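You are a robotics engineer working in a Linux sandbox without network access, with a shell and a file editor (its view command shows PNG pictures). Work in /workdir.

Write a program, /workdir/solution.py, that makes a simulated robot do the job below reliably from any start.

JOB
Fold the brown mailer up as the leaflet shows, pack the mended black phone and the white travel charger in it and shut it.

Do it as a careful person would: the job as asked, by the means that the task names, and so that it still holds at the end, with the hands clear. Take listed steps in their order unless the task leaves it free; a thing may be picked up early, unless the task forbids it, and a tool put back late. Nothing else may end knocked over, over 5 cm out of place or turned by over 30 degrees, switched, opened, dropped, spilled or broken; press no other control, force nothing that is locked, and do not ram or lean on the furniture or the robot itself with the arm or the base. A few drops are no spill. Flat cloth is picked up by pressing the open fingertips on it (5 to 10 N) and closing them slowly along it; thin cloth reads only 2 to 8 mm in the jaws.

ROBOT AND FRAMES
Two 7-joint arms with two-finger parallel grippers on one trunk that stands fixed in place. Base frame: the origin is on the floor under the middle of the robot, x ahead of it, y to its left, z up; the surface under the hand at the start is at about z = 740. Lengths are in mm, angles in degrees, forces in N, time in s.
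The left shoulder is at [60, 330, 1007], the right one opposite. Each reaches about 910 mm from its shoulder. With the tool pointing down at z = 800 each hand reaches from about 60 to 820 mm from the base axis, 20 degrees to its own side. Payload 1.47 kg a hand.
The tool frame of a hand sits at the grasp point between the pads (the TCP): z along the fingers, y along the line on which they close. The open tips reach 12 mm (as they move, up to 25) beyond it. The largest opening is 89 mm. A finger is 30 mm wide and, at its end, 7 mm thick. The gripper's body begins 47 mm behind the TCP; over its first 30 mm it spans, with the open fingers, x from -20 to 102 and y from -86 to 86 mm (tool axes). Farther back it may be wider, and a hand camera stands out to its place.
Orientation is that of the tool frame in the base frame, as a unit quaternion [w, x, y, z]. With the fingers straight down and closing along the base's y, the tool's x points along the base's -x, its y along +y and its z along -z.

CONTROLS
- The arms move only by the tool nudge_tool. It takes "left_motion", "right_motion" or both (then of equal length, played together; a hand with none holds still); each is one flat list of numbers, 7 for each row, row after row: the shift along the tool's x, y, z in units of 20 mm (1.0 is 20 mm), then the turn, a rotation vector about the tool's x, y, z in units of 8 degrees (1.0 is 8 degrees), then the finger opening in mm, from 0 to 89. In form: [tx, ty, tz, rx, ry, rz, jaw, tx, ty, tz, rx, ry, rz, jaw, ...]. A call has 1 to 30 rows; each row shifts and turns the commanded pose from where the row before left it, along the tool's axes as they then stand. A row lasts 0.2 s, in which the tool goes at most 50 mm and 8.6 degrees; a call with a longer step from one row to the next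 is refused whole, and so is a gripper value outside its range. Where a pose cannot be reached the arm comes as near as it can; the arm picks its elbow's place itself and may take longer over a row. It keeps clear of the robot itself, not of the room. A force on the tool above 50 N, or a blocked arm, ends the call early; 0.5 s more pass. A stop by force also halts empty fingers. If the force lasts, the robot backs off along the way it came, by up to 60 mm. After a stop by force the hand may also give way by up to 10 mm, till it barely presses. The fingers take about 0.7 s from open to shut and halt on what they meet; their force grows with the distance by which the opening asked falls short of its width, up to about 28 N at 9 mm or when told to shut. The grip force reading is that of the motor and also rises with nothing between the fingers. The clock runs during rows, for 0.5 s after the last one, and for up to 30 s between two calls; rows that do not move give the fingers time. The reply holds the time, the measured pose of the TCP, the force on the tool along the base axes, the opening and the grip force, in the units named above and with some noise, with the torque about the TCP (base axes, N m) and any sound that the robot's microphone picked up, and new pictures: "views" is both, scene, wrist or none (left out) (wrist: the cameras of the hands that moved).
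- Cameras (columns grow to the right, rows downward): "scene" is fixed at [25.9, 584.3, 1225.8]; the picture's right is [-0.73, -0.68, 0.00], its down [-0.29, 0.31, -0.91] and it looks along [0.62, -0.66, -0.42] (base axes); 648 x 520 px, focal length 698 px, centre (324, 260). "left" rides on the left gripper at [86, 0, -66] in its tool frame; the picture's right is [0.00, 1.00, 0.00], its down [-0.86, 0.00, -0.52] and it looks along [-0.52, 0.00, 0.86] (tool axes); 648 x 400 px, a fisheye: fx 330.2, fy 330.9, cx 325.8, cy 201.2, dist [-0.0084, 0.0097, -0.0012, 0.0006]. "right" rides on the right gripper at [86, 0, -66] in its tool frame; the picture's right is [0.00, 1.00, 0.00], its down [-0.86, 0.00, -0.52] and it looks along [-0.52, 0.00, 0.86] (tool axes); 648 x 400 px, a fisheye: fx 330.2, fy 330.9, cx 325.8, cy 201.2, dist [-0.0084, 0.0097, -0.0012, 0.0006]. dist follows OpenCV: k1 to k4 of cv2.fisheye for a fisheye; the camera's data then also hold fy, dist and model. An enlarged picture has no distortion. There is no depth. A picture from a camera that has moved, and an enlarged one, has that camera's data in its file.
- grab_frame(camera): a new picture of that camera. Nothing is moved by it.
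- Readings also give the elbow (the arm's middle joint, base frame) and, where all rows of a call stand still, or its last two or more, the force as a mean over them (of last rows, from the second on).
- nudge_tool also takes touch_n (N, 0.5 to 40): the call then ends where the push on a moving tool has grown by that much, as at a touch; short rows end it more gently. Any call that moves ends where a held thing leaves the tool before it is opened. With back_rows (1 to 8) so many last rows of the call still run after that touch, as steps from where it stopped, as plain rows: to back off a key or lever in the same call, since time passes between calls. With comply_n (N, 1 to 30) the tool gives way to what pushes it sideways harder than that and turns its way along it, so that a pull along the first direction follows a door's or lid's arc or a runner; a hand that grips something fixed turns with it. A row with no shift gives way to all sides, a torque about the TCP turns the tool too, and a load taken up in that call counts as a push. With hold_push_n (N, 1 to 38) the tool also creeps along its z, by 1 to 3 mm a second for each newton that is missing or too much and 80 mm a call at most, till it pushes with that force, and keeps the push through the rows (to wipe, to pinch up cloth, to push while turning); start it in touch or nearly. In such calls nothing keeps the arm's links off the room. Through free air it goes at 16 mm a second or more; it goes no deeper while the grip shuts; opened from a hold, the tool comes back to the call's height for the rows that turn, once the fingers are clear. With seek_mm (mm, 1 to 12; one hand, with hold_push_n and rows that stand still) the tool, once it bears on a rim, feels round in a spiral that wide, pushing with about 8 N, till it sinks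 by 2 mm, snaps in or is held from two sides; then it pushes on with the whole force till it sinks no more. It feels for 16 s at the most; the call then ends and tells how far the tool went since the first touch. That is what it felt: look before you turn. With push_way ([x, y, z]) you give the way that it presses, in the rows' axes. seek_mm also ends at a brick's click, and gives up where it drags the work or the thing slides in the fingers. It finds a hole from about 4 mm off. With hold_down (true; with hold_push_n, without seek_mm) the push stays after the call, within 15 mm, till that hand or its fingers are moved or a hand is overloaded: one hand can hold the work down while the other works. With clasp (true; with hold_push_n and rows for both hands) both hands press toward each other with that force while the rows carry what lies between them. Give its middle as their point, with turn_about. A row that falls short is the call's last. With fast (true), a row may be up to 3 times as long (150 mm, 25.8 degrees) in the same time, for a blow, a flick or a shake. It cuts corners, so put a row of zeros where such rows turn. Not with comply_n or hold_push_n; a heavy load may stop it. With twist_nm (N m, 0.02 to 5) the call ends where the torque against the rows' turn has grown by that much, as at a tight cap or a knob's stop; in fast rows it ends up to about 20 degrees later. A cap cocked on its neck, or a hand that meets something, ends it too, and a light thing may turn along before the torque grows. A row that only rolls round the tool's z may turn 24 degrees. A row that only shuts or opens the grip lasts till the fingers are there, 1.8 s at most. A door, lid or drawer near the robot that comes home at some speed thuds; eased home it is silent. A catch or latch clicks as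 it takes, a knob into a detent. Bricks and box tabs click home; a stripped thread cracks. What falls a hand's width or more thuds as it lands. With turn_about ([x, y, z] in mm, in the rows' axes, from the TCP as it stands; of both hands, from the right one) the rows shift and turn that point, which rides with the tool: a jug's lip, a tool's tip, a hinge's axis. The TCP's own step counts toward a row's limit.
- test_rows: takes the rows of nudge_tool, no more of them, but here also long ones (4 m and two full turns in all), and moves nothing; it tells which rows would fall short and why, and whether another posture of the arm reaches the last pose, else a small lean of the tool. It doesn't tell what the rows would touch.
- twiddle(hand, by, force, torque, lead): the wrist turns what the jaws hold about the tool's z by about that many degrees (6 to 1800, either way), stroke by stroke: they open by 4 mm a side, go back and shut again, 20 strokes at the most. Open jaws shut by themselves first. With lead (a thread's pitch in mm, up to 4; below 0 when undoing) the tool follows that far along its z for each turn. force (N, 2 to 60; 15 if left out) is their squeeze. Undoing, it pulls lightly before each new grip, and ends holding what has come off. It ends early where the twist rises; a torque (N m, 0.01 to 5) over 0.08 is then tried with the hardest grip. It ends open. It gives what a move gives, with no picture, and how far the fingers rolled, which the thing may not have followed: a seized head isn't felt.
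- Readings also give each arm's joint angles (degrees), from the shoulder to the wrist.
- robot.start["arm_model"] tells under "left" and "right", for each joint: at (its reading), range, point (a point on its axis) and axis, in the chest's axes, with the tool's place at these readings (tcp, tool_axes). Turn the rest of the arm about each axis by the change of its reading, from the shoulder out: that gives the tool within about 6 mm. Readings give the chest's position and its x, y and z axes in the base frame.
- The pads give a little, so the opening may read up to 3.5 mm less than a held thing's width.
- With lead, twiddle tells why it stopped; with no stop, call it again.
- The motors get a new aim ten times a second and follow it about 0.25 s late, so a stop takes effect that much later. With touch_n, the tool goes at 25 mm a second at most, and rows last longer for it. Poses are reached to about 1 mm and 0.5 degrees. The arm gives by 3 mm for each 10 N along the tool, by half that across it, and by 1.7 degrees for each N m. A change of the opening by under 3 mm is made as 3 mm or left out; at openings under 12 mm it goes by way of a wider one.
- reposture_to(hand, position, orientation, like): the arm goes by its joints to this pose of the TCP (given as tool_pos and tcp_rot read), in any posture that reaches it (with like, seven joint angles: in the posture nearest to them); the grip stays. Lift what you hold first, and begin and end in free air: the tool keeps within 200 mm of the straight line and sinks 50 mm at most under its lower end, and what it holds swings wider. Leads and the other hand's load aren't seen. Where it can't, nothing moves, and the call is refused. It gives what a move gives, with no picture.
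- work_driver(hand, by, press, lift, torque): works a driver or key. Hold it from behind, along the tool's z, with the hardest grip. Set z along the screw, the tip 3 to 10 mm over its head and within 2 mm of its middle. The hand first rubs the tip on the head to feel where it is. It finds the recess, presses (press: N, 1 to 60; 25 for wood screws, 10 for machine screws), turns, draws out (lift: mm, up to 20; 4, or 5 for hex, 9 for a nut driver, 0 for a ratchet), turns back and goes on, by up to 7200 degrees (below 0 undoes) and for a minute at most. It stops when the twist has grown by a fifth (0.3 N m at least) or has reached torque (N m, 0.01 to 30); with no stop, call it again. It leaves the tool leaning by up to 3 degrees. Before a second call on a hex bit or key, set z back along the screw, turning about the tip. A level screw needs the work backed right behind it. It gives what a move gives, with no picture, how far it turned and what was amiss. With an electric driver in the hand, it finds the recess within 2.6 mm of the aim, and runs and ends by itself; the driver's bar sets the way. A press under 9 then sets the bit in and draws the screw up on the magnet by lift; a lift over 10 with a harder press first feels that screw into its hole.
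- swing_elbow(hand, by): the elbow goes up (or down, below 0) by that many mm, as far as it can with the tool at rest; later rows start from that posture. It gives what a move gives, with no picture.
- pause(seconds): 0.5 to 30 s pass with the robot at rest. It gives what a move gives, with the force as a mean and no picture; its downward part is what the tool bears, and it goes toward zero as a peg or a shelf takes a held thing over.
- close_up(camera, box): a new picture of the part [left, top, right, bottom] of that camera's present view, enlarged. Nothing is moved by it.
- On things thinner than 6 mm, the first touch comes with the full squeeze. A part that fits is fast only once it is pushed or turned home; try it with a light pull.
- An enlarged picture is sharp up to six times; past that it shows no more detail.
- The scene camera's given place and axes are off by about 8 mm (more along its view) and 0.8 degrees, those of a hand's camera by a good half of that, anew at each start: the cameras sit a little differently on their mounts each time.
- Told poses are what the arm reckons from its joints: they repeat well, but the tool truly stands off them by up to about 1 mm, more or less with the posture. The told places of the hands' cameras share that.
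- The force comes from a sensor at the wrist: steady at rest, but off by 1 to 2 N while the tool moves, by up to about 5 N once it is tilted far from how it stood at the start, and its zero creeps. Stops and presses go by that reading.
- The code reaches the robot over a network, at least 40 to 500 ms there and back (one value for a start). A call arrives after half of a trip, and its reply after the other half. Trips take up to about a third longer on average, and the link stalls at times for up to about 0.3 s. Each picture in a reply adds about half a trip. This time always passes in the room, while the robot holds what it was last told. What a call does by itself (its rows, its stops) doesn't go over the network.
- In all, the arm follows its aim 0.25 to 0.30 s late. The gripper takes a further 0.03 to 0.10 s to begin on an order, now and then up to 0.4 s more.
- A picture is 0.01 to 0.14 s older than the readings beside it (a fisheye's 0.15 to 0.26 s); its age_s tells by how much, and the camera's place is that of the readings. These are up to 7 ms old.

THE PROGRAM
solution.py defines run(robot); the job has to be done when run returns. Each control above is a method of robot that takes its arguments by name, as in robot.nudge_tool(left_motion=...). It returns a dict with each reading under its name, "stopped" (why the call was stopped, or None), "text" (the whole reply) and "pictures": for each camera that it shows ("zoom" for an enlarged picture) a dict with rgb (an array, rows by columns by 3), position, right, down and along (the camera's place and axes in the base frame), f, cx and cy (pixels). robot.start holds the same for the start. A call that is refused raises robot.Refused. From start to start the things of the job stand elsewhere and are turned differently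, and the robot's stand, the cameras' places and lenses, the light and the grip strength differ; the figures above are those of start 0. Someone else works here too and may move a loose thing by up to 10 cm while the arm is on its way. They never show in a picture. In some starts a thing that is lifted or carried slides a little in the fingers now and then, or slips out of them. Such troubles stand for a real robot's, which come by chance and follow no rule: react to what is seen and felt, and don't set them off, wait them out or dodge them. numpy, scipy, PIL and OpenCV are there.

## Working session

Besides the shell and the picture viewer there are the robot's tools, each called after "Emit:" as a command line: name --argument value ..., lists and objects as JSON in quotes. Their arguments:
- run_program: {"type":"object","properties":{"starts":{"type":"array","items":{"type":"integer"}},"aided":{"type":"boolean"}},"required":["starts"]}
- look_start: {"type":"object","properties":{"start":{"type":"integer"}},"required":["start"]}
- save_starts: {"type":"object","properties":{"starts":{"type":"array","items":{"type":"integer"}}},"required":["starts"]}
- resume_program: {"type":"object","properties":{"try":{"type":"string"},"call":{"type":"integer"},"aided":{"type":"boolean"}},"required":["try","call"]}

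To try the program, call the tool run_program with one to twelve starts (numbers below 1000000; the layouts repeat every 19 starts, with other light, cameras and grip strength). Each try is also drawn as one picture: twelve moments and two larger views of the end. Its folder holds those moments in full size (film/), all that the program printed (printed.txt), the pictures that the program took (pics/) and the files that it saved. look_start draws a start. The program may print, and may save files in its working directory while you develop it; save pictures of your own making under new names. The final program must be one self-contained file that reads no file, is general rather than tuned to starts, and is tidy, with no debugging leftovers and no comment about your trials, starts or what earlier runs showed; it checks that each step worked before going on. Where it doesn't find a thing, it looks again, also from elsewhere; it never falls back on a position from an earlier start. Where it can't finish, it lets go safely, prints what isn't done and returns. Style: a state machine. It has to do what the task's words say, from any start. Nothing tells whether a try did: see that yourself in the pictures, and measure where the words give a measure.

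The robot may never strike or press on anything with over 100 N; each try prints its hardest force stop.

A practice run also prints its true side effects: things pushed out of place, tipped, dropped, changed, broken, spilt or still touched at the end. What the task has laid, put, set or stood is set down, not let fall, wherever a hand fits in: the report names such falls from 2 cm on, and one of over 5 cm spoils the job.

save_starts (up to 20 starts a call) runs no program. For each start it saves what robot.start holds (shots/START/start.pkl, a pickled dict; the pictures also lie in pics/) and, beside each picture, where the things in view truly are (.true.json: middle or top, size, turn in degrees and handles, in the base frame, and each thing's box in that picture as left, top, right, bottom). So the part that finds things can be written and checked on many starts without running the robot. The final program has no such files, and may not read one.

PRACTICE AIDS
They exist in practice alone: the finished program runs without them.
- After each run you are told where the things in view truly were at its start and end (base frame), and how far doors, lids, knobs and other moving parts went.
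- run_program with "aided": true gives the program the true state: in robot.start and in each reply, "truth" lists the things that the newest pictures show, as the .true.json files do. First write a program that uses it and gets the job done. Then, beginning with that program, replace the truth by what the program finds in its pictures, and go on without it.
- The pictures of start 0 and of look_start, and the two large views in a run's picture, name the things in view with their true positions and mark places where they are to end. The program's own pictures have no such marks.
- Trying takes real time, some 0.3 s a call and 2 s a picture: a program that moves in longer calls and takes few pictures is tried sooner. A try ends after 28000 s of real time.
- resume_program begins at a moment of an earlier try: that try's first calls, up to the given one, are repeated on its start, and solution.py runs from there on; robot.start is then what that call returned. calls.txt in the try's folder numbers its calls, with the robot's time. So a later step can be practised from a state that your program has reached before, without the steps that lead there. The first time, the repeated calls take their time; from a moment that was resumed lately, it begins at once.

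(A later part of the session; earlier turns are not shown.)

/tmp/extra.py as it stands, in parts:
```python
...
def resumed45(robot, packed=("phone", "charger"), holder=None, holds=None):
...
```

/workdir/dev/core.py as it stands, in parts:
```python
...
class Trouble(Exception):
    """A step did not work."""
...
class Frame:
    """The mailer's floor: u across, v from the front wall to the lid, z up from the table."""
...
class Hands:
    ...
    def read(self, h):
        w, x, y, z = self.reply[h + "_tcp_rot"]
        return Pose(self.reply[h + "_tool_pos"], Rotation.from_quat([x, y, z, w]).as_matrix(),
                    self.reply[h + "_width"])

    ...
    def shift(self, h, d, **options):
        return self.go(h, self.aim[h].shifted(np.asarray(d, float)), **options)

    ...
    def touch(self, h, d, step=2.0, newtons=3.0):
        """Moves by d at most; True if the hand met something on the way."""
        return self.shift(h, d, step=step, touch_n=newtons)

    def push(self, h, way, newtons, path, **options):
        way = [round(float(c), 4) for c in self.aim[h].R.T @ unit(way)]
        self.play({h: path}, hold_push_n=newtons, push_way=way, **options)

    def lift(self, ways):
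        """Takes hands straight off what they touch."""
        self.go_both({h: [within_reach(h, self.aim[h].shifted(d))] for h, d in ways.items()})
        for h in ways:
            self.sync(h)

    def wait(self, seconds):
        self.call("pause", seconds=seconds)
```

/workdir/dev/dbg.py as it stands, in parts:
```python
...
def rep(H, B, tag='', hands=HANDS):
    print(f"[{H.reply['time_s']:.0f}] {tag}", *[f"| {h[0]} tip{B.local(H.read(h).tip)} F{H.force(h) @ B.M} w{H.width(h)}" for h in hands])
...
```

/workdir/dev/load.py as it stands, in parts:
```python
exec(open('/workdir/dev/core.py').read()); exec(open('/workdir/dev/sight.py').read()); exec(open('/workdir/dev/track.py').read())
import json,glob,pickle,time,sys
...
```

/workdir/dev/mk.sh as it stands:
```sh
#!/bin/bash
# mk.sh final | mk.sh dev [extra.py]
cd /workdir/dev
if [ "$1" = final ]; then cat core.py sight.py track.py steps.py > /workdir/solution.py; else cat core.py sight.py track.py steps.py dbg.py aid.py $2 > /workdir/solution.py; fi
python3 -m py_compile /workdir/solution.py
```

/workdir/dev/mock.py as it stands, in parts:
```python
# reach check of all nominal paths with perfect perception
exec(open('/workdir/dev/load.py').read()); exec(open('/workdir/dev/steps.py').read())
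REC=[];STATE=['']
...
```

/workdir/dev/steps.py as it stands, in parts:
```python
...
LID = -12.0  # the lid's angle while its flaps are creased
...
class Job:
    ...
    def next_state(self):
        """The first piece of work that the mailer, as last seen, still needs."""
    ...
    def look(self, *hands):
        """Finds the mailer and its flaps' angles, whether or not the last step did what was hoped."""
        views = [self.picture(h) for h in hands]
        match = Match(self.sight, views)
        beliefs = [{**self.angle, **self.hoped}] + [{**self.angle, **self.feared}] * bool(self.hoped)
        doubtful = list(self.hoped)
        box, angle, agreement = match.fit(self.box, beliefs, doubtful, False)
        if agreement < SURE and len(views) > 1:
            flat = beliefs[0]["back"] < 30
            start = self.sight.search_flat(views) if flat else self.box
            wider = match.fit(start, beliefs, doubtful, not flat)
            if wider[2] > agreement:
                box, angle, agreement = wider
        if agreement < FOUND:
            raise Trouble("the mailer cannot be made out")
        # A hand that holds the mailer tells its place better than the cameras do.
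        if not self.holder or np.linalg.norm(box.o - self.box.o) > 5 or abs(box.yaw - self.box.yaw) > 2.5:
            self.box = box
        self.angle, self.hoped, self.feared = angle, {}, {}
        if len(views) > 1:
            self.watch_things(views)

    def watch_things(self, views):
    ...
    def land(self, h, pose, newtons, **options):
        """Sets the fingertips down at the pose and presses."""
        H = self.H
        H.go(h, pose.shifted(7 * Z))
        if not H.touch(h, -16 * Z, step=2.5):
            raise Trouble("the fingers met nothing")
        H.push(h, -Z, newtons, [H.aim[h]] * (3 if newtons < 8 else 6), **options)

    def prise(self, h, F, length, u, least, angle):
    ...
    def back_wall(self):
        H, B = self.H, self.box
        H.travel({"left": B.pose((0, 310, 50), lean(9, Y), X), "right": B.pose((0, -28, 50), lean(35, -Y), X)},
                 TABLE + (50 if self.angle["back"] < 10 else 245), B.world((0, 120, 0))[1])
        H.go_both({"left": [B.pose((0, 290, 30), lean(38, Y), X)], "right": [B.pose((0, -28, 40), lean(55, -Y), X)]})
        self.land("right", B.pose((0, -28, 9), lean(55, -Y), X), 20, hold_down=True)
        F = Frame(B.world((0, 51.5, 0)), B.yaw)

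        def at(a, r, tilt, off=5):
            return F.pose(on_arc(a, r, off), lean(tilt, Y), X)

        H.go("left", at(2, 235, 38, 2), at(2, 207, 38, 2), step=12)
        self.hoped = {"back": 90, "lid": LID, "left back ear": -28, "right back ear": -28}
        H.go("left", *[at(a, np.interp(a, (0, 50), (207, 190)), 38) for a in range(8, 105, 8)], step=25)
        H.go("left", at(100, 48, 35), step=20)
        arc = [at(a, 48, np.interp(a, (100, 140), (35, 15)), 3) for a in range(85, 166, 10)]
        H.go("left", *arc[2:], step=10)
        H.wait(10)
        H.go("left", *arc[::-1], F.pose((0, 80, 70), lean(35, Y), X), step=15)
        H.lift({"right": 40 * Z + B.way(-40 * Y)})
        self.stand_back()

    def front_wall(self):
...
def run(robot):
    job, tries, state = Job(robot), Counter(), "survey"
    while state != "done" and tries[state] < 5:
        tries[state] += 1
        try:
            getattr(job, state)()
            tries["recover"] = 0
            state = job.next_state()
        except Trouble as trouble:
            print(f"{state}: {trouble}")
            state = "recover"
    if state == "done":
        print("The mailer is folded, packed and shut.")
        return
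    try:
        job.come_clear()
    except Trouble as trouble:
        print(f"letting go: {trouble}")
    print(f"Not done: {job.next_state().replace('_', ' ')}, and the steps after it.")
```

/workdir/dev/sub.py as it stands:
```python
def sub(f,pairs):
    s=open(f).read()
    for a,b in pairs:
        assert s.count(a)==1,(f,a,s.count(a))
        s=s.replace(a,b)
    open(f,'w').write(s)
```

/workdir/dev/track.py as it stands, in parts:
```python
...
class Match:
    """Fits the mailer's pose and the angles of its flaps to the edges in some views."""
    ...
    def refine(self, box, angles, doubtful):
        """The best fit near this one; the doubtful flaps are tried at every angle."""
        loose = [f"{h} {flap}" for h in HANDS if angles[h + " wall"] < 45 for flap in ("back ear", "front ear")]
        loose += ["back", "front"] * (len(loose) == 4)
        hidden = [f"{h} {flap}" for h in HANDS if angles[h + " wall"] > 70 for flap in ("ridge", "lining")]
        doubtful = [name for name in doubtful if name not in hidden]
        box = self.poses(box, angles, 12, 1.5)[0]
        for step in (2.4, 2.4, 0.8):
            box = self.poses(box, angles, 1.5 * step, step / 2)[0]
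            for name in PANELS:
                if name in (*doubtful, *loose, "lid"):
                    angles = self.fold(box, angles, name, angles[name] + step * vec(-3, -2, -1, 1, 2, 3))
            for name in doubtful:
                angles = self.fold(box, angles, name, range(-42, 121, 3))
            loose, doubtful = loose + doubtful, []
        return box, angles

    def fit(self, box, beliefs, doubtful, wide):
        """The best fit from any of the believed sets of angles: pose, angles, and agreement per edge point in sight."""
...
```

Emit:
resume_program --try "060_start45" --call 105 --aided true

```text
start 45: the program crashed; ended at 219 s after 7 calls; force stops 1, the hardest at 50 N; side effects: parcel is still touched; picture: runs/063_start45/film.png
truly, at the start (base frame, mm): brown mailer middle [373.0, -146.0, 741.0], turned -100.0 degrees; mended black phone middle [484.0, -373.0, 748.0], turned 116.0 degrees; brown mailer inside top [376.0, -147.0, 743.0], turned -100.0 degrees; white travel charger middle [534.0, 273.0, 751.0], turned -101.0 degrees; brown mailer right back ear middle [433.0, -266.0, 741.0], turned to 0.0 degrees (shut 90.0, open 0.0); brown mailer right lid wing middle [515.0, -273.0, 741.0], turned to 0.0 degrees (shut 90.0, open 0.0); brown mailer right outer wall middle [351.0, -263.0, 741.0], turned to -0.0 degrees (shut 90.0, open 0.0); brown mailer right wall top middle [345.0, -296.0, 741.0], turned to -0.0 degrees (shut 90.0, open 0.0); brown mailer right inner wall middle [340.0, -329.0, 741.0], turned to -0.0 degrees (shut 90.0, open 0.0); brown mailer back wall middle [453.0, -161.0, 741.0], turned to -0.0 degrees (shut 90.0, open 0.0); brown mailer lid middle [532.0, -175.0, 741.0],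 turned to -0.0 degrees (shut 90.0, open 0.0); brown mailer tuck flap middle [608.0, -188.0, 741.0], turned to -0.0 degrees (shut 90.0, open 0.0); brown mailer right front ear middle [274.0, -237.0, 741.0], turned to -0.0 degrees (shut 90.0, open 0.0); brown mailer left inner wall middle [406.0, 37.0, 741.0], turned to -0.0 degrees (shut 90.0, open 0.0); brown mailer left wall top middle [400.0, 4.0, 741.0], turned to -0.0 degrees (shut 90.0, open 0.0); brown mailer left outer wall middle [394.0, -29.0, 741.0], turned to -0.0 degrees (shut 90.0, open 0.0)
truly, at the end (base frame, mm): brown mailer middle [425.0, -60.0, 741.0], turned -2.0 degrees; mended black phone middle [482.0, -398.0, 748.0], turned 116.0 degrees; brown mailer inside top [425.0, -56.0, 743.0], turned -2.0 degrees; white travel charger middle [610.0, 355.0, 751.0], turned -100.0 degrees; brown mailer back wall middle [427.0, -3.0, 772.0], turned to 78.5 degrees (shut 90.0, open 0.0); brown mailer left back ear middle [323.0, 13.0, 768.0], turned to -32.0 degrees (shut 90.0, open 0.0); brown mailer left outer wall middle [306.0, -56.0, 742.0], turned to 0.1 degrees (shut 90.0, open 0.0); brown mailer front wall middle [422.0, -142.0, 742.0], turned to 0.3 degrees (shut 90.0, open 0.0); brown mailer lid middle [428.0, 24.0, 847.0], turned to -13.0 degrees (shut 90.0, open 0.0); brown mailer left front ear middle [314.0, -137.0, 742.0], turned to 0.1 degrees (shut 90.0, open 0.0); brown mailer left lid wing middle [328.0, 28.0, 847.0], turned to 0.2 degrees (shut 90.0, open 0.0); brown mailer left wall top middle [272.0, -55.0, 742.0], turned to 0.0 degrees (shut 90.0, open 0.0); brown mailer right back ear middle [531.0, 5.0, 768.0], turned to -33.0 degrees (shut 90.0, open 0.0); brown mailer right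 outer wall middle [543.0, -64.0, 742.0], turned to 0.1 degrees (shut 90.0, open 0.0); brown mailer left inner wall middle [239.0, -53.0, 742.0], turned to -0.0 degrees (shut 90.0, open 0.0); brown mailer right lid wing middle [527.0, 21.0, 847.0], turned to 0.1 degrees (shut 90.0, open 0.0)
truly, parts that move: brown mailer right back ear turns from 90 (shut) to 0 (open) degrees: 0 at the start, -34.3 to 0 on the way, -33 at the end; brown mailer right lid wing turns from 90 (shut) to 0 (open) degrees: 0 at the start, 0 to 0.1 on the way, 0.1 at the end; brown mailer right outer wall turns from 90 (shut) to 0 (open) degrees: -0 at the start, -0 to 0.3 on the way, 0.1 at the end; brown mailer right wall top turns from 90 (shut) to 0 (open) degrees: -0 at the start, -0 to -0 on the way, -0 at the end; brown mailer right inner wall turns from 90 (shut) to 0 (open) degrees: -0 at the start, -0 to -0 on the way, -0 at the end; brown mailer back wall turns from 90 (shut) to 0 (open) degrees: -0 at the start, -0 to 91.8 on the way, 78.5 at the end; brown mailer lid turns from 90 (shut) to 0 (open) degrees: -0 at the start, -13.1 to -0 on the way, -13 at the end; brown mailer tuck flap turns from 90 (shut) to 0 (open) degrees: -0 at the start, -0 to 21.2 on the way, 21.2 at the end
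   >> stopped in row 4 (left hand): the force on the tool passed its limit at 50 N (the readings are from after the stop); the commanded pose is now the measured one
[219] TROUBLE | l tip[-19.8  17.2  10. ] F[-2.   4.1  8.3] w0.0 | r tip[ -25.3 -140.9   62.9] F[-0.1 -0.   0.1] w39.9
206 front_wall: 
Traceback (most recent call last):
  File "solution.py", line 1519, in run
    J.front_wall()
    ~~~~~~~~~~~~^^
  File "solution.py", line 1466, in g
    try: f(J)
         ~^^^
  File "solution.py", line 1175, in front_wall
    self.land("left", hold, 22, hold_down=True)
    ~~~~~~~~~^^^^^^^^^^^^^^^^^^^^^^^^^^^^^^^^^^
  File "solution.py", line 929, in land
    H.push(h, -Z, newtons, [H.aim[h]] * (3 if newtons < 8 else 6), **options)
    ~~~~~~^^^^^^^^^^^^^^^^^^^^^^^^^^^^^^^^^^^^^^^^^^^^^^^^^^^^^^^^^^^^^^^^^^^
  File "solution.py", line 310, in push
    self.play({h: path}, hold_push_n=newtons, push_way=way, **options)
    ~~~~~~~~~^^^^^^^^^^^^^^^^^^^^^^^^^^^^^^^^^^^^^^^^^^^^^^^^^^^^^^^^^
  File "solution.py", line 230, in play
    raise Trouble(stopped or "a pose is out of reach")
<run_path>.Trouble: stopped in row 4 (left hand): the force on the tool passed its limit at 50 N (the readings are from after the stop); the commanded pose is now the measured one
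```

Emit:
resume_program --try "060_start52" --call 377 --aided true

```text
start 52: the program ran to its end; ended at 921 s after 17 calls; force stops 0; side effects: none; picture: runs/064_start52/film.png
truly, at the start (base frame, mm): brown mailer middle [595.0, 40.0, 741.0], turned -161.0 degrees; mended black phone middle [588.0, -314.0, 748.0], turned -120.0 degrees; brown mailer inside top [596.0, 36.0, 743.0], turned -161.0 degrees; white travel charger middle [631.0, 314.0, 751.0], turned -160.0 degrees; brown mailer front wall middle [568.0, 117.0, 741.0], turned to 0.0 degrees (shut 90.0, open 0.0); brown mailer right front ear middle [467.0, 81.0, 741.0], turned to -0.0 degrees (shut 90.0, open 0.0); brown mailer right back ear middle [520.0, -71.0, 741.0], turned to 0.0 degrees (shut 90.0, open 0.0); brown mailer left front ear middle [670.0, 151.0, 741.0], turned to -0.0 degrees (shut 90.0, open 0.0); brown mailer right inner wall middle [419.0, -21.0, 741.0], turned to -0.0 degrees (shut 90.0, open 0.0); brown mailer right wall top middle [450.0, -10.0, 741.0], turned to -0.0 degrees (shut 90.0, open 0.0); brown mailer right lid wing middle [554.0, -146.0, 741.0], turned to 0.0 degrees (shut 90.0, open 0.0); brown mailer right outer wall middle [482.0, 1.0, 741.0], turned to -0.0 degrees (shut 90.0, open 0.0); brown mailer back wall middle [622.0, -38.0, 741.0], turned to -0.0 degrees (shut 90.0, open 0.0); brown mailer lid middle [648.0, -114.0, 741.0], turned to -0.0 degrees (shut 90.0, open 0.0); brown mailer left outer wall middle [707.0, 79.0, 741.0], turned to -0.0 degrees (shut 90.0, open 0.0); brown mailer left wall top middle [739.0, 90.0, 741.0], turned to -0.0 degrees (shut 90.0, open 0.0)
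truly, at the end (base frame, mm): brown mailer left wall top middle [475.0, -53.0, 803.0], turned to 88.4 degrees (shut 90.0, open 0.0); brown mailer right wall top middle [477.0, 117.0, 803.0], turned to 89.8 degrees (shut 90.0, open 0.0); brown mailer right lid wing middle [477.0, 109.0, 779.0], turned to 90.5 degrees (shut 90.0, open 0.0); brown mailer left lid wing middle [475.0, -43.0, 779.0], turned to 95.6 degrees (shut 90.0, open 0.0); brown mailer left outer wall middle [475.0, -56.0, 772.0], turned to 89.5 degrees (shut 90.0, open 0.0); brown mailer right outer wall middle [477.0, 121.0, 772.0], turned to 89.5 degrees (shut 90.0, open 0.0); brown mailer left inner wall middle [475.0, -49.0, 773.0], turned to 91.0 degrees (shut 90.0, open 0.0); brown mailer right inner wall middle [477.0, 113.0, 773.0], turned to 89.5 degrees (shut 90.0, open 0.0); brown mailer lid middle [476.0, 32.0, 802.0], turned to 89.8 degrees (shut 90.0, open 0.0); brown mailer tuck flap middle [525.0, 31.0, 774.0], turned to 89.9 degrees (shut 90.0, open 0.0); brown mailer front wall middle [528.0, 31.0, 772.0], turned to 89.2 degrees (shut 90.0, open 0.0); brown mailer back wall middle [425.0, 33.0, 772.0], turned to 91.2 degrees (shut 90.0, open 0.0)
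truly, parts that move: brown mailer front wall turns from 90 (shut) to 0 (open) degrees: 0 at the start, 0 to 89.7 on the way, 89.2 at the end; brown mailer right front ear turns from 90 (shut) to 0 (open) degrees: -0 at the start, -0 to -0 on the way, -0 at the end; brown mailer right back ear turns from 90 (shut) to 0 (open) degrees: 0 at the start, 0 to 0 on the way, 0 at the end; brown mailer left front ear turns from 90 (shut) to 0 (open) degrees: -0 at the start, -0 to -0 on the way, -0 at the end; brown mailer right inner wall turns from 90 (shut) to 0 (open) degrees: -0 at the start, -0 to 89.5 on the way, 89.5 at the end; brown mailer right wall top turns from 90 (shut) to 0 (open) degrees: -0 at the start, -0 to 89.8 on the way, 89.8 at the end; brown mailer right lid wing turns from 90 (shut) to 0 (open) degrees: 0 at the start, 0 to 90.5 on the way, 90.5 at the end; brown mailer right outer wall turns from 90 (shut) to 0 (open) degrees: -0 at the start, -0 to 89.5 on the way, 89.5 at the end
874 shut_lid: L0q10 lid=92 tuck=180(90)
```

View /tmp/m.png

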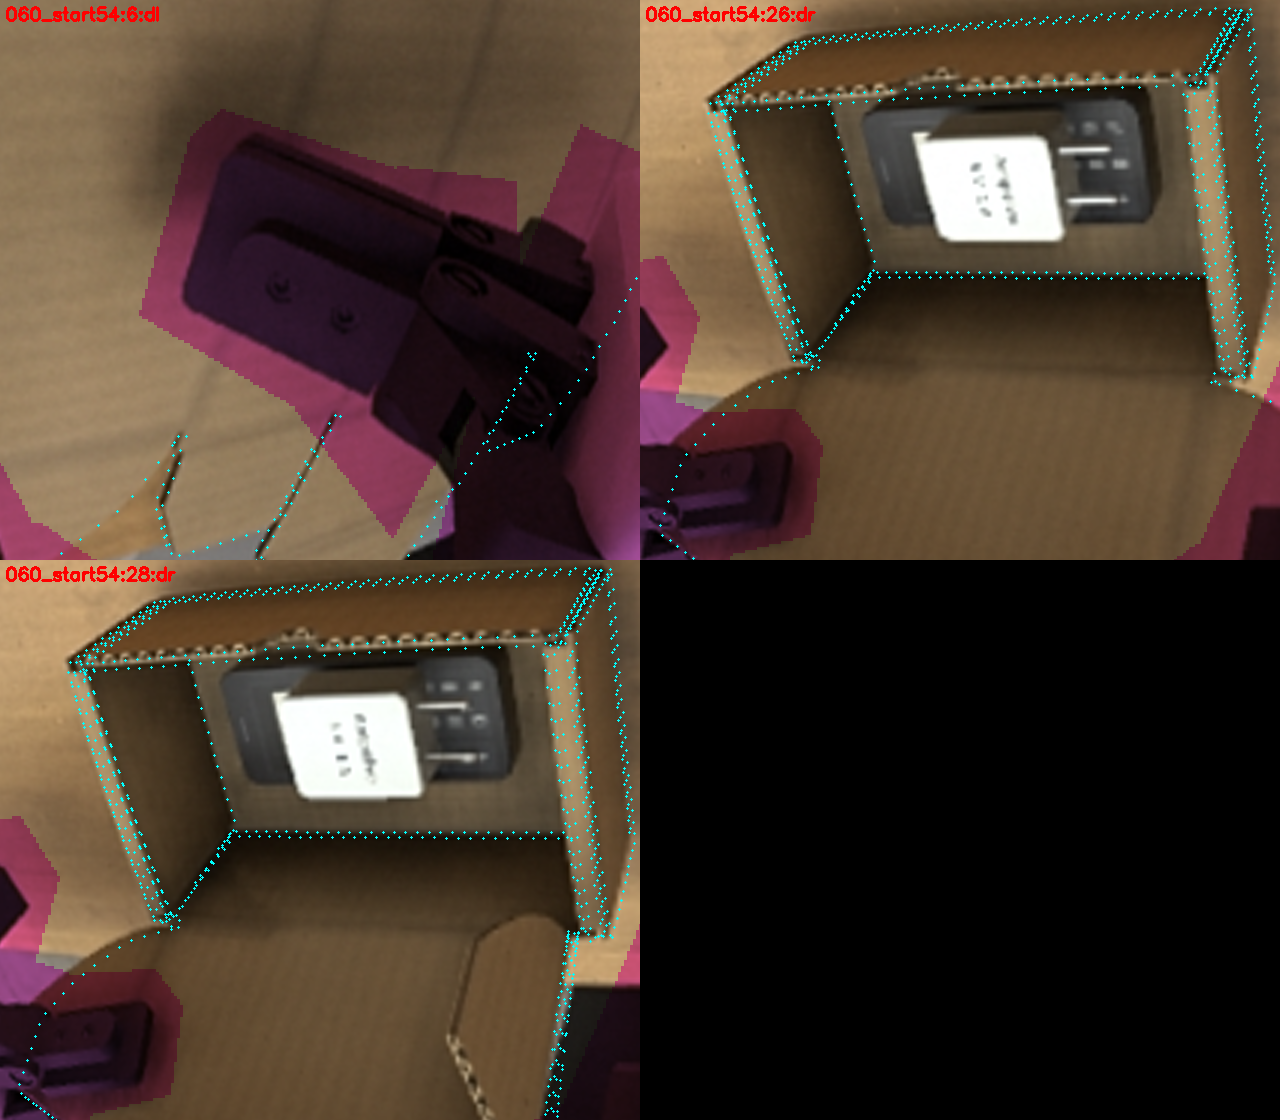

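```bash
cd /workdir/dev; python3 - <<'EOF'
from sub import sub
sub('steps.py',[
('''        if not H.touch(h, -16 * Z, step=2.5):
            raise Trouble("the fingers met nothing")
        H.push(h, -Z, newtons, [H.aim[h]] * (3 if newtons < 8 else 6), **options)
''','''        if not H.touch(h, -16 * Z, step=2.5, newtons=max(3, newtons / 3)):
            raise Trouble("the fingers met nothing")
        if newtons > 8:
            H.shift(h, -0.2 * newtons * Z, step=1.5)
        H.push(h, -Z, newtons, [H.aim[h]] * (3 if newtons < 8 else 6), **options)
'''),
('self.hoped = {"back": 90, "lid": LID, "left back ear"','self.hoped = {"back": 90, "lid": LID, "tuck": 22, "left back ear"'),
('''            tries["recover"] = 0
            state = job.next_state()
''','''            tries["recover"] = 0
            # Work that seems to need doing twice is first looked at with both hands free.
            state = "recover" if job.next_state() == state and job.holder else job.next_state()
'''),
])
sub('track.py',[('if name in (*doubtful, *loose, "lid"):','if name in (*doubtful, *loose, "lid", "tuck"):')])
EOF
cat > /tmp/t9.py <<'EOF'
exec(open('/workdir/dev/load.py').read())
from multiprocessing import Pool
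cv2.setNumThreads(1)
def one(run):
    out=[]; carry=None; prev=None
    for i in range(len(glob.glob(f'/workdir/runs/{run}/look*.pkl'))):
        d=look(run,i)
        if d['tag']!='look' or d['angles']['back']<30 or d['angles']['lid']>30: continue
        o,yaw,ang,hoped=d['truth']['before']; ang=dict(ang); hoped=dict(hoped)
        if d['step']=='back_wall': hoped['tuck']=22
        if carry:
            for k in ('lid','tuck'):
                if ang[k]==prev[k]: ang[k]=carry[k]
        V=[v for v in d['V'] if 'dist' in v.data]; M=Match(d['S'],V)
        bel=[{**ang,**hoped}]+[ang]*bool(hoped)
        B0=Frame(o,yaw) if np.linalg.norm(o-d['B'].o)<14 else d['B']
        F,A,q=M.fit(B0,bel,list(hoped),False); carry=A; prev=d['est']; T=d['angles']
        out.append([A[k]-T[k] for k in('lid','tuck','right wing','left wing')]+[prev[k]-T[k] for k in('lid','tuck','right wing','left wing')]+[q*100])
    E=np.array(out); ix=np.abs(E).argmax(0)
    return f"{run} new worst {E[ix,range(9)][:4].round()} old worst {E[ix,range(9)][4:8].round()} lid rms new {np.sqrt((E[:,0]**2).mean()):.1f} old {np.sqrt((E[:,4]**2).mean()):.1f} qmin {E[:,8].min():.1f}"
for r in Pool(2).imap(one,sys.argv[1:]): print(r,flush=True)
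EOF
time python3 /tmp/t9.py 060_start54 060_start74 060_start43 060_start53 058_start29 060_start50
```

```text
060_start54 new worst [-6.  8. -1. -1.] old worst [-12.  14. -27.  -1.] lid rms new 2.8 old 7.7 qmin 12.2
060_start74 new worst [-4.  5. -1. -1.] old worst [-5.  6. -1. -1.] lid rms new 2.6 old 3.5 qmin 7.3
060_start43 new worst [-5.  6. -1.  2.] old worst [-7.  8. -1.  2.] lid rms new 2.5 old 4.3 qmin 8.7
060_start53 new worst [-4.  6. -0. -2.] old worst [-6.  8. -0. -2.] lid rms new 2.7 old 3.6 qmin 9.3
058_start29 new worst [-6.  7. -2. -1.] old worst [-4.  6. -2. -1.] lid rms new 3.1 old 3.3 qmin 7.3
060_start50 new worst [-4.  4. -1. -1.] old worst [-6.  6. -1. -1.] lid rms new 2.7 old 3.2 qmin 9.6
real	1m50.634s
user	3m37.018s
sys	0m0.726s
```

```bash
cd /workdir/dev; python3 - <<'EOF'
from sub import sub
sub('steps.py',[
('''            self.box = box
        self.angle, self.hoped, self.feared = angle, {}, {}
''','''            self.box = box
        if self.holds == "lid":
            angle["lid"] = LID
        self.angle, self.hoped, self.feared = angle, {}, {}
'''),
])
EOF
cat > /tmp/x5.py <<'EOF'
def run(robot):
    J = resumed45(robot, packed=()); lift = J.H.lift; wait = J.H.wait; push = J.H.push
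    J.H.lift = lambda w: (rep(J.H, J.box), lift(w))
    J.H.push = lambda h, *a, **k: (rep(J.H, J.box, 'pre', [h]), push(h, *a, **k), rep(J.H, J.box, 'post', [h]))
    J.H.wait = lambda w: (rep(J.H, J.box, str(J.H.reply['stopped'])[:30]), wait(w))
    try: J.front_wall()
    except Trouble as t: print(t)
EOF
cat /tmp/res45.py /tmp/x5.py > /tmp/extra.py; ./mk.sh dev /tmp/extra.py
```

```text
(no output)
```

Emit:
resume_program --try "060_start45" --call 105 --aided true

```text
start 45: the program ran to its end; ended at 271 s after 33 calls; force stops 0; side effects: none; picture: runs/065_start45/film.png
truly, at the start (base frame, mm): brown mailer middle [373.0, -146.0, 741.0], turned -100.0 degrees; mended black phone middle [484.0, -373.0, 748.0], turned 116.0 degrees; brown mailer inside top [376.0, -147.0, 743.0], turned -100.0 degrees; white travel charger middle [534.0, 273.0, 751.0], turned -101.0 degrees; brown mailer right back ear middle [433.0, -266.0, 741.0], turned to 0.0 degrees (shut 90.0, open 0.0); brown mailer right lid wing middle [515.0, -273.0, 741.0], turned to 0.0 degrees (shut 90.0, open 0.0); brown mailer right outer wall middle [351.0, -263.0, 741.0], turned to -0.0 degrees (shut 90.0, open 0.0); brown mailer right wall top middle [345.0, -296.0, 741.0], turned to -0.0 degrees (shut 90.0, open 0.0); brown mailer right inner wall middle [340.0, -329.0, 741.0], turned to -0.0 degrees (shut 90.0, open 0.0); brown mailer back wall middle [453.0, -161.0, 741.0], turned to -0.0 degrees (shut 90.0, open 0.0); brown mailer lid middle [532.0, -175.0, 741.0], turned to -0.0 degrees (shut 90.0, open 0.0); brown mailer tuck flap middle [608.0, -188.0, 741.0], turned to -0.0 degrees (shut 90.0, open 0.0); brown mailer right front ear middle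 [274.0, -237.0, 741.0], turned to -0.0 degrees (shut 90.0, open 0.0); brown mailer left inner wall middle [406.0, 37.0, 741.0], turned to -0.0 degrees (shut 90.0, open 0.0); brown mailer left wall top middle [400.0, 4.0, 741.0], turned to -0.0 degrees (shut 90.0, open 0.0); brown mailer left outer wall middle [394.0, -29.0, 741.0], turned to -0.0 degrees (shut 90.0, open 0.0)
truly, at the end (base frame, mm): brown mailer middle [426.0, -57.0, 741.0], turned -1.0 degrees; mended black phone middle [482.0, -398.0, 748.0], turned 116.0 degrees; brown mailer inside top [426.0, -53.0, 743.0], turned -1.0 degrees; white travel charger middle [610.0, 355.0, 751.0], turned -100.0 degrees; brown mailer tuck flap middle [427.0, 50.0, 919.0], turned to 21.5 degrees (shut 90.0, open 0.0); brown mailer right lid wing middle [526.0, 26.0, 847.0], turned to 0.1 degrees (shut 90.0, open 0.0); brown mailer lid middle [427.0, 27.0, 847.0], turned to -13.1 degrees (shut 90.0, open 0.0); brown mailer left lid wing middle [327.0, 29.0, 847.0], turned to 0.1 degrees (shut 90.0, open 0.0); brown mailer right back ear middle [530.0, 10.0, 768.0], turned to -32.1 degrees (shut 90.0, open 0.0); brown mailer back wall middle [426.0, 0.0, 772.0], turned to 78.3 degrees (shut 90.0, open 0.0); brown mailer right front ear middle [532.0, -115.0, 770.0], turned to -0.8 degrees (shut 90.0, open 0.0); brown mailer front wall middle [425.0, -113.0, 771.0], turned to 81.8 degrees (shut 90.0, open 0.0); brown mailer left back ear middle [322.0, 13.0, 768.0], turned to -32.1 degrees (shut 90.0, open 0.0); brown mailer right outer wall middle [545.0, -59.0, 742.0], turned to 0.0 degrees (shut 90.0, open 0.0); brown mailer left front ear middle [317.0, -112.0, 770.0], turned to -0.8 degrees (shut 90.0, open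 0.0); brown mailer right wall top middle [578.0, -60.0, 742.0], turned to -0.0 degrees (shut 90.0, open 0.0)
truly, parts that move: brown mailer right back ear turns from 90 (shut) to 0 (open) degrees: 0 at the start, -34.3 to 0 on the way, -32.1 at the end; brown mailer right lid wing turns from 90 (shut) to 0 (open) degrees: 0 at the start, 0 to 0.1 on the way, 0.1 at the end; brown mailer right outer wall turns from 90 (shut) to 0 (open) degrees: -0 at the start, -0 to 0.3 on the way, 0 at the end; brown mailer right wall top turns from 90 (shut) to 0 (open) degrees: -0 at the start, -0 to -0 on the way, -0 at the end; brown mailer right inner wall turns from 90 (shut) to 0 (open) degrees: -0 at the start, -0 to -0 on the way, -0 at the end; brown mailer back wall turns from 90 (shut) to 0 (open) degrees: -0 at the start, -0 to 91.8 on the way, 78.3 at the end; brown mailer lid turns from 90 (shut) to 0 (open) degrees: -0 at the start, -13.2 to -0 on the way, -13.1 at the end; brown mailer tuck flap turns from 90 (shut) to 0 (open) degrees: -0 at the start, -0 to 21.5 on the way, 21.5 at the end
[219] pre | l tip[-20.8  18.3   9.5] F[-1.5  4.1  6.7] w0.0
[221] post | l tip[-20.5  17.5   9.3] F[-3.8  7.9 20.3] w0.0
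[225] pre | r tip[-27.3 -98.2   3.4] F[-0.2 -0.1  0.3] w39.9
[226] post | r tip[-26.8 -98.2   3.3] F[-1.9 -0.2  3.5] w39.9
[238]  | l tip[-20.   17.3   9.4] F[-2.9  7.  21.8] w0.0 | r tip[-26.2 -63.5  49.5] F[ -0.8 -11.4   8. ] w42.2
[247] stopped in row 8 (right hand): | l tip[-18.9  17.6   9.4] F[-2.3  7.4 22.3] w0.0 | r tip[35.8 11.1 40.1] F[-0.6 -2.5  5.4] w40.3
[260]  | l tip[-18.7  17.3   9.5] F[-1.3  6.1 21. ] w0.0 | r tip[ 34.3 -43.6 114.5] F[ 0.3 -0.2  0.2] w39.9
206 front_wall: slid-6.3 | L0q17 moved[1. 7.] front=81 lfe=-1 rfe=0
```

```bash
cd /workdir/dev; ./mk.sh dev; mkdir -p old/066; cp core.py sight.py track.py steps.py old/066/
```

```text
(no output)
```

Emit:
run_program --starts '[58,60,61,65,67,49,75,71,73,66,64,57]' --aided true

```text
start 58: the program ran to its end; ended at 729 s after 373 calls; force stops 0; side effects: none; picture: runs/066_start58/film.png
truly, at the start (base frame, mm): brown mailer middle [430.0, -127.0, 741.0], turned -81.0 degrees; mended black phone middle [607.0, -367.0, 748.0], turned 104.0 degrees; brown mailer inside top [434.0, -127.0, 743.0], turned -81.0 degrees; white travel charger middle [481.0, 229.0, 751.0], turned -8.0 degrees; brown mailer left inner wall middle [401.0, 56.0, 741.0], turned to -0.0 degrees (shut 90.0, open 0.0); brown mailer left wall top middle [406.0, 24.0, 741.0], turned to -0.0 degrees (shut 90.0, open 0.0); brown mailer left outer wall middle [411.0, -10.0, 741.0], turned to -0.0 degrees (shut 90.0, open 0.0); brown mailer left back ear middle [493.0, -9.0, 741.0], turned to 0.0 degrees (shut 90.0, open 0.0); brown mailer left lid wing middle [575.0, -4.0, 741.0], turned to 0.0 degrees (shut 90.0, open 0.0); brown mailer left front ear middle [334.0, -34.0, 741.0],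 turned to -0.0 degrees (shut 90.0, open 0.0); brown mailer right wall top middle [454.0, -278.0, 741.0], turned to -0.0 degrees (shut 90.0, open 0.0); brown mailer right outer wall middle [449.0, -245.0, 741.0], turned to -0.0 degrees (shut 90.0, open 0.0); brown mailer right inner wall middle [459.0, -311.0, 741.0], turned to -0.0 degrees (shut 90.0, open 0.0); brown mailer right front ear middle [367.0, -246.0, 741.0], turned to -0.0 degrees (shut 90.0, open 0.0); brown mailer right back ear middle [526.0, -221.0, 741.0], turned to 0.0 degrees (shut 90.0, open 0.0); brown mailer back wall middle [511.0, -115.0, 741.0], turned to -0.0 degrees (shut 90.0, open 0.0)
truly, at the end (base frame, mm): brown mailer left wall top middle [478.0, -54.0, 803.0], turned to 89.9 degrees (shut 90.0, open 0.0); brown mailer right wall top middle [476.0, 116.0, 803.0], turned to 89.1 degrees (shut 90.0, open 0.0); brown mailer left lid wing middle [477.0, -45.0, 778.0], turned to 92.2 degrees (shut 90.0, open 0.0); brown mailer right lid wing middle [475.0, 108.0, 778.0], turned to 89.5 degrees (shut 90.0, open 0.0); brown mailer left outer wall middle [478.0, -58.0, 772.0], turned to 89.5 degrees (shut 90.0, open 0.0); brown mailer right outer wall middle [476.0, 119.0, 772.0], turned to 89.5 degrees (shut 90.0, open 0.0); brown mailer left inner wall middle [478.0, -51.0, 773.0], turned to 89.4 degrees (shut 90.0, open 0.0); brown mailer right inner wall middle [476.0, 112.0, 773.0], turned to 90.2 degrees (shut 90.0, open 0.0); brown mailer lid middle [477.0, 31.0, 800.0], turned to 91.1 degrees (shut 90.0, open 0.0); brown mailer front wall middle [529.0, 31.0, 772.0], turned to 89.2 degrees (shut 90.0, open 0.0); brown mailer tuck flap middle [526.0, 31.0, 771.0], turned to 88.5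 degrees (shut 90.0, open 0.0); brown mailer back wall middle [426.0, 30.0, 772.0], turned to 91.2 degrees (shut 90.0, open 0.0); mailer leaflet middle [885.0, -92.0, 873.0], turned -72.0 degrees
truly, parts that move: brown mailer left inner wall turns from 90 (shut) to 0 (open) degrees: -0 at the start, -0 to 109.4 on the way, 89.4 at the end; brown mailer left wall top turns from 90 (shut) to 0 (open) degrees: -0 at the start, -0 to 99.1 on the way, 89.9 at the end; brown mailer left outer wall turns from 90 (shut) to 0 (open) degrees: -0 at the start, -0 to 90.4 on the way, 89.5 at the end; brown mailer left back ear turns from 90 (shut) to 0 (open) degrees: 0 at the start, -61.8 to 150.6 on the way, 89.5 at the end; brown mailer left lid wing turns from 90 (shut) to 0 (open) degrees: 0 at the start, 0 to 161.9 on the way, 92.2 at the end; brown mailer left front ear turns from 90 (shut) to 0 (open) degrees: -0 at the start, -8.3 to 154.2 on the way, 89.4 at the end; brown mailer right wall top turns from 90 (shut) to 0 (open) degrees: -0 at the start, -0.5 to 99 on the way, 89.1 at the end; brown mailer right outer wall turns from 90 (shut) to 0 (open) degrees: -0 at the start, -0 to 90.4 on the way, 89.5 at the end
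   >> ELBOW [84.1, -511.9, 1241.0]
   >> ELBOW [84.0, -512.1, 1241.9]
   >> ELBOW [83.9, -512.1, 1241.0]
   edge 300 [ 430.3 -125.2] 279 [array([ 609., -360.]), array([480., 219.])]
0 survey: 
22 clear_area: L2q18
48 turn_blank: L3q13
84 raise_tuck: slid-2.6 | L4q14 tuck=29
114 back_wall: L5q12 back=93 lid=-15 tuck=25 lbe=-33 rbe=-34
159 front_wall: slid-6.5 | L6q12 moved[1. 8.] front=80 lfe=0 rfe=-4
228 place_box: L7q15 ERR1,3,-0.2 | L8q17
260 right_ears: L9q16 rbe=86 rfe=87
305 left_ears: L10q13 | L11q19 | L12q18 lbe=88 lfe=87
   >> heard: click
374 left_wall: slid-1.5 | L13q13 lw=90
   >> stopped in row 20 (right hand): the held thing left the tool; the commanded pose is now the measured one
   >> heard: click
428 right_wall: L14q12 | L15q14 | slid-0.0 | L16q13 rw=90
503 pack_phone: L17q11 | L19q13 | L20q10
549 pack_charger: L22q13 | L23q10
584 right_wing: L24q11 | L25q12 rw=91
614 tuck_flap: L26q10 tuck=87
638 left_wing: L27q7 | L28q10 | L29q10 lw=91
680 shut_lid: L30q7 | L31q9 ERR1,-3,-0.1 lid=92 tuck=109(88)
The mailer is folded, packed and shut.

start 60: the program ran to its end; ended at 764 s after 386 calls; force stops 0; side effects: none; picture: runs/066_start60/film.png
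truly, at the start (base frame, mm): brown mailer middle [461.0, 10.0, 741.0], turned -76.0 degrees; mended black phone middle [552.0, -265.0, 748.0], turned -81.0 degrees; brown mailer inside top [465.0, 11.0, 743.0], turned -76.0 degrees; white travel charger middle [516.0, 263.0, 751.0], turned -153.0 degrees; brown mailer left inner wall middle [417.0, 191.0, 741.0], turned to -0.0 degrees (shut 90.0, open 0.0); brown mailer left wall top middle [425.0, 159.0, 741.0], turned to -0.0 degrees (shut 90.0, open 0.0); brown mailer right front ear middle [408.0, -113.0, 741.0], turned to -0.0 degrees (shut 90.0, open 0.0); brown mailer right inner wall middle [505.0, -170.0, 741.0], turned to -0.0 degrees (shut 90.0, open 0.0); brown mailer right wall top middle [497.0, -138.0, 741.0], turned to -0.0 degrees (shut 90.0, open 0.0); brown mailer left outer wall middle [433.0, 126.0, 741.0], turned to -0.0 degrees (shut 90.0, open 0.0); brown mailer right outer wall middle [489.0, -105.0, 741.0], turned to -0.0 degrees (shut 90.0, open 0.0); brown mailer left back ear middle [514.0, 134.0, 741.0], turned to 0.0 degrees (shut 90.0, open 0.0); brown mailer left front ear middle [357.0, 96.0, 741.0], turned to -0.0 degrees (shut 90.0, open 0.0); brown mailer right back ear middle [564.0, -75.0, 741.0], turned to 0.0 degrees (shut 90.0, open 0.0); brown mailer front wall middle [381.0, -9.0, 741.0], turned to 0.0 degrees (shut 90.0, open 0.0); brown mailer left lid wing middle [595.0, 145.0, 741.0], turned to 0.0 degrees (shut 90.0, open 0.0)
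truly, at the end (base frame, mm): brown mailer right wall top middle [465.0, 117.0, 803.0], turned to 88.2 degrees (shut 90.0, open 0.0); brown mailer left wall top middle [463.0, -53.0, 802.0], turned to 91.9 degrees (shut 90.0, open 0.0); brown mailer right lid wing middle [464.0, 109.0, 778.0], turned to 89.6 degrees (shut 90.0, open 0.0); brown mailer left lid wing middle [462.0, -45.0, 778.0], turned to 90.1 degrees (shut 90.0, open 0.0); brown mailer right outer wall middle [465.0, 120.0, 772.0], turned to 89.5 degrees (shut 90.0, open 0.0); brown mailer left outer wall middle [463.0, -57.0, 772.0], turned to 89.6 degrees (shut 90.0, open 0.0); brown mailer right inner wall middle [465.0, 113.0, 773.0], turned to 91.2 degrees (shut 90.0, open 0.0); brown mailer left inner wall middle [463.0, -50.0, 773.0], turned to 87.4 degrees (shut 90.0, open 0.0); brown mailer lid middle [464.0, 32.0, 801.0], turned to 91.0 degrees (shut 90.0, open 0.0); brown mailer front wall middle [516.0, 31.0, 772.0], turned to 89.2 degrees (shut 90.0, open 0.0); brown mailer tuck flap middle [513.0, 31.0, 772.0], turned to 88.7 degrees (shut 90.0, open 0.0); brown mailer back wall middle [413.0, 32.0, 772.0], turned to 91.2 degrees (shut 90.0, open 0.0); mailer leaflet middle [824.0, -37.0, 873.0], turned -93.0 degrees
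truly, parts that move: brown mailer left inner wall turns from 90 (shut) to 0 (open) degrees: -0 at the start, -0 to 109.7 on the way, 87.4 at the end; brown mailer left wall top turns from 90 (shut) to 0 (open) degrees: -0 at the start, -0.9 to 99.1 on the way, 91.9 at the end; brown mailer right front ear turns from 90 (shut) to 0 (open) degrees: -0 at the start, -12.2 to 154.6 on the way, 89.4 at the end; brown mailer right inner wall turns from 90 (shut) to 0 (open) degrees: -0 at the start, -0 to 109.2 on the way, 91.2 at the end; brown mailer right wall top turns from 90 (shut) to 0 (open) degrees: -0 at the start, -0 to 98.8 on the way, 88.2 at the end; brown mailer left outer wall turns from 90 (shut) to 0 (open) degrees: -0 at the start, -0 to 90.2 on the way, 89.6 at the end; brown mailer right outer wall turns from 90 (shut) to 0 (open) degrees: -0 at the start, -0 to 90.4 on the way, 89.5 at the end; brown mailer left back ear turns from 90 (shut) to 0 (open) degrees: 0 at the start, -61.9 to 148.5 on the way, 89.5 at the end
   >> ELBOW [83.0, -443.9, 1281.2]
   >> ELBOW [82.2, -443.9, 1280.9]
   >> ELBOW [82.2, -443.9, 1280.9]
   edge 246 [460.4  10.8] 283 [array([ 549., -264.]), array([513., 270.])]
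0 survey: 
23 clear_area: L2q18
42 clear_area: L4q18
   >> stopped in row 4 (left hand): the held thing left the tool; the commanded pose is now the measured one
68 turn_blank: L5q17 moved[-8.  0.]
103 raise_tuck: slid-2.2 | L6q17 tuck=28
134 back_wall: L7q15 back=90 lid=-10 tuck=20 lbe=-32 rbe=-34
178 front_wall: slid-6.9 | L8q15 moved[-1.  8.] front=81 lfe=-2 rfe=-2
248 place_box: L9q14 | L10q19
282 right_ears: L11q16 rbe=85 rfe=85
327 left_ears: L12q14 | L13q16 | L14q14 lbe=88 lfe=88
   >> heard: click
399 left_wall: slid-2.7 | L15q13 lw=90
   >> heard: click
456 right_wall: L16q12 | L17q16 | slid1.9 | L18q14 rw=90
531 pack_phone: L19q14 | L21q14 | L22q14
577 pack_charger: L24q15 | L25q14
614 right_wing: L26q14 | L27q15 rw=91
646 tuck_flap: L28q13 tuck=89
670 left_wing: L29q9 | L30q10 | L31q12 lw=91
712 shut_lid: L32q11 | L33q8 lid=92 tuck=86
The mailer is folded, packed and shut.

start 61: the program ran to its end; ended at 880 s after 391 calls; force stops 0; side effects: none; picture: runs/066_start61/film.png
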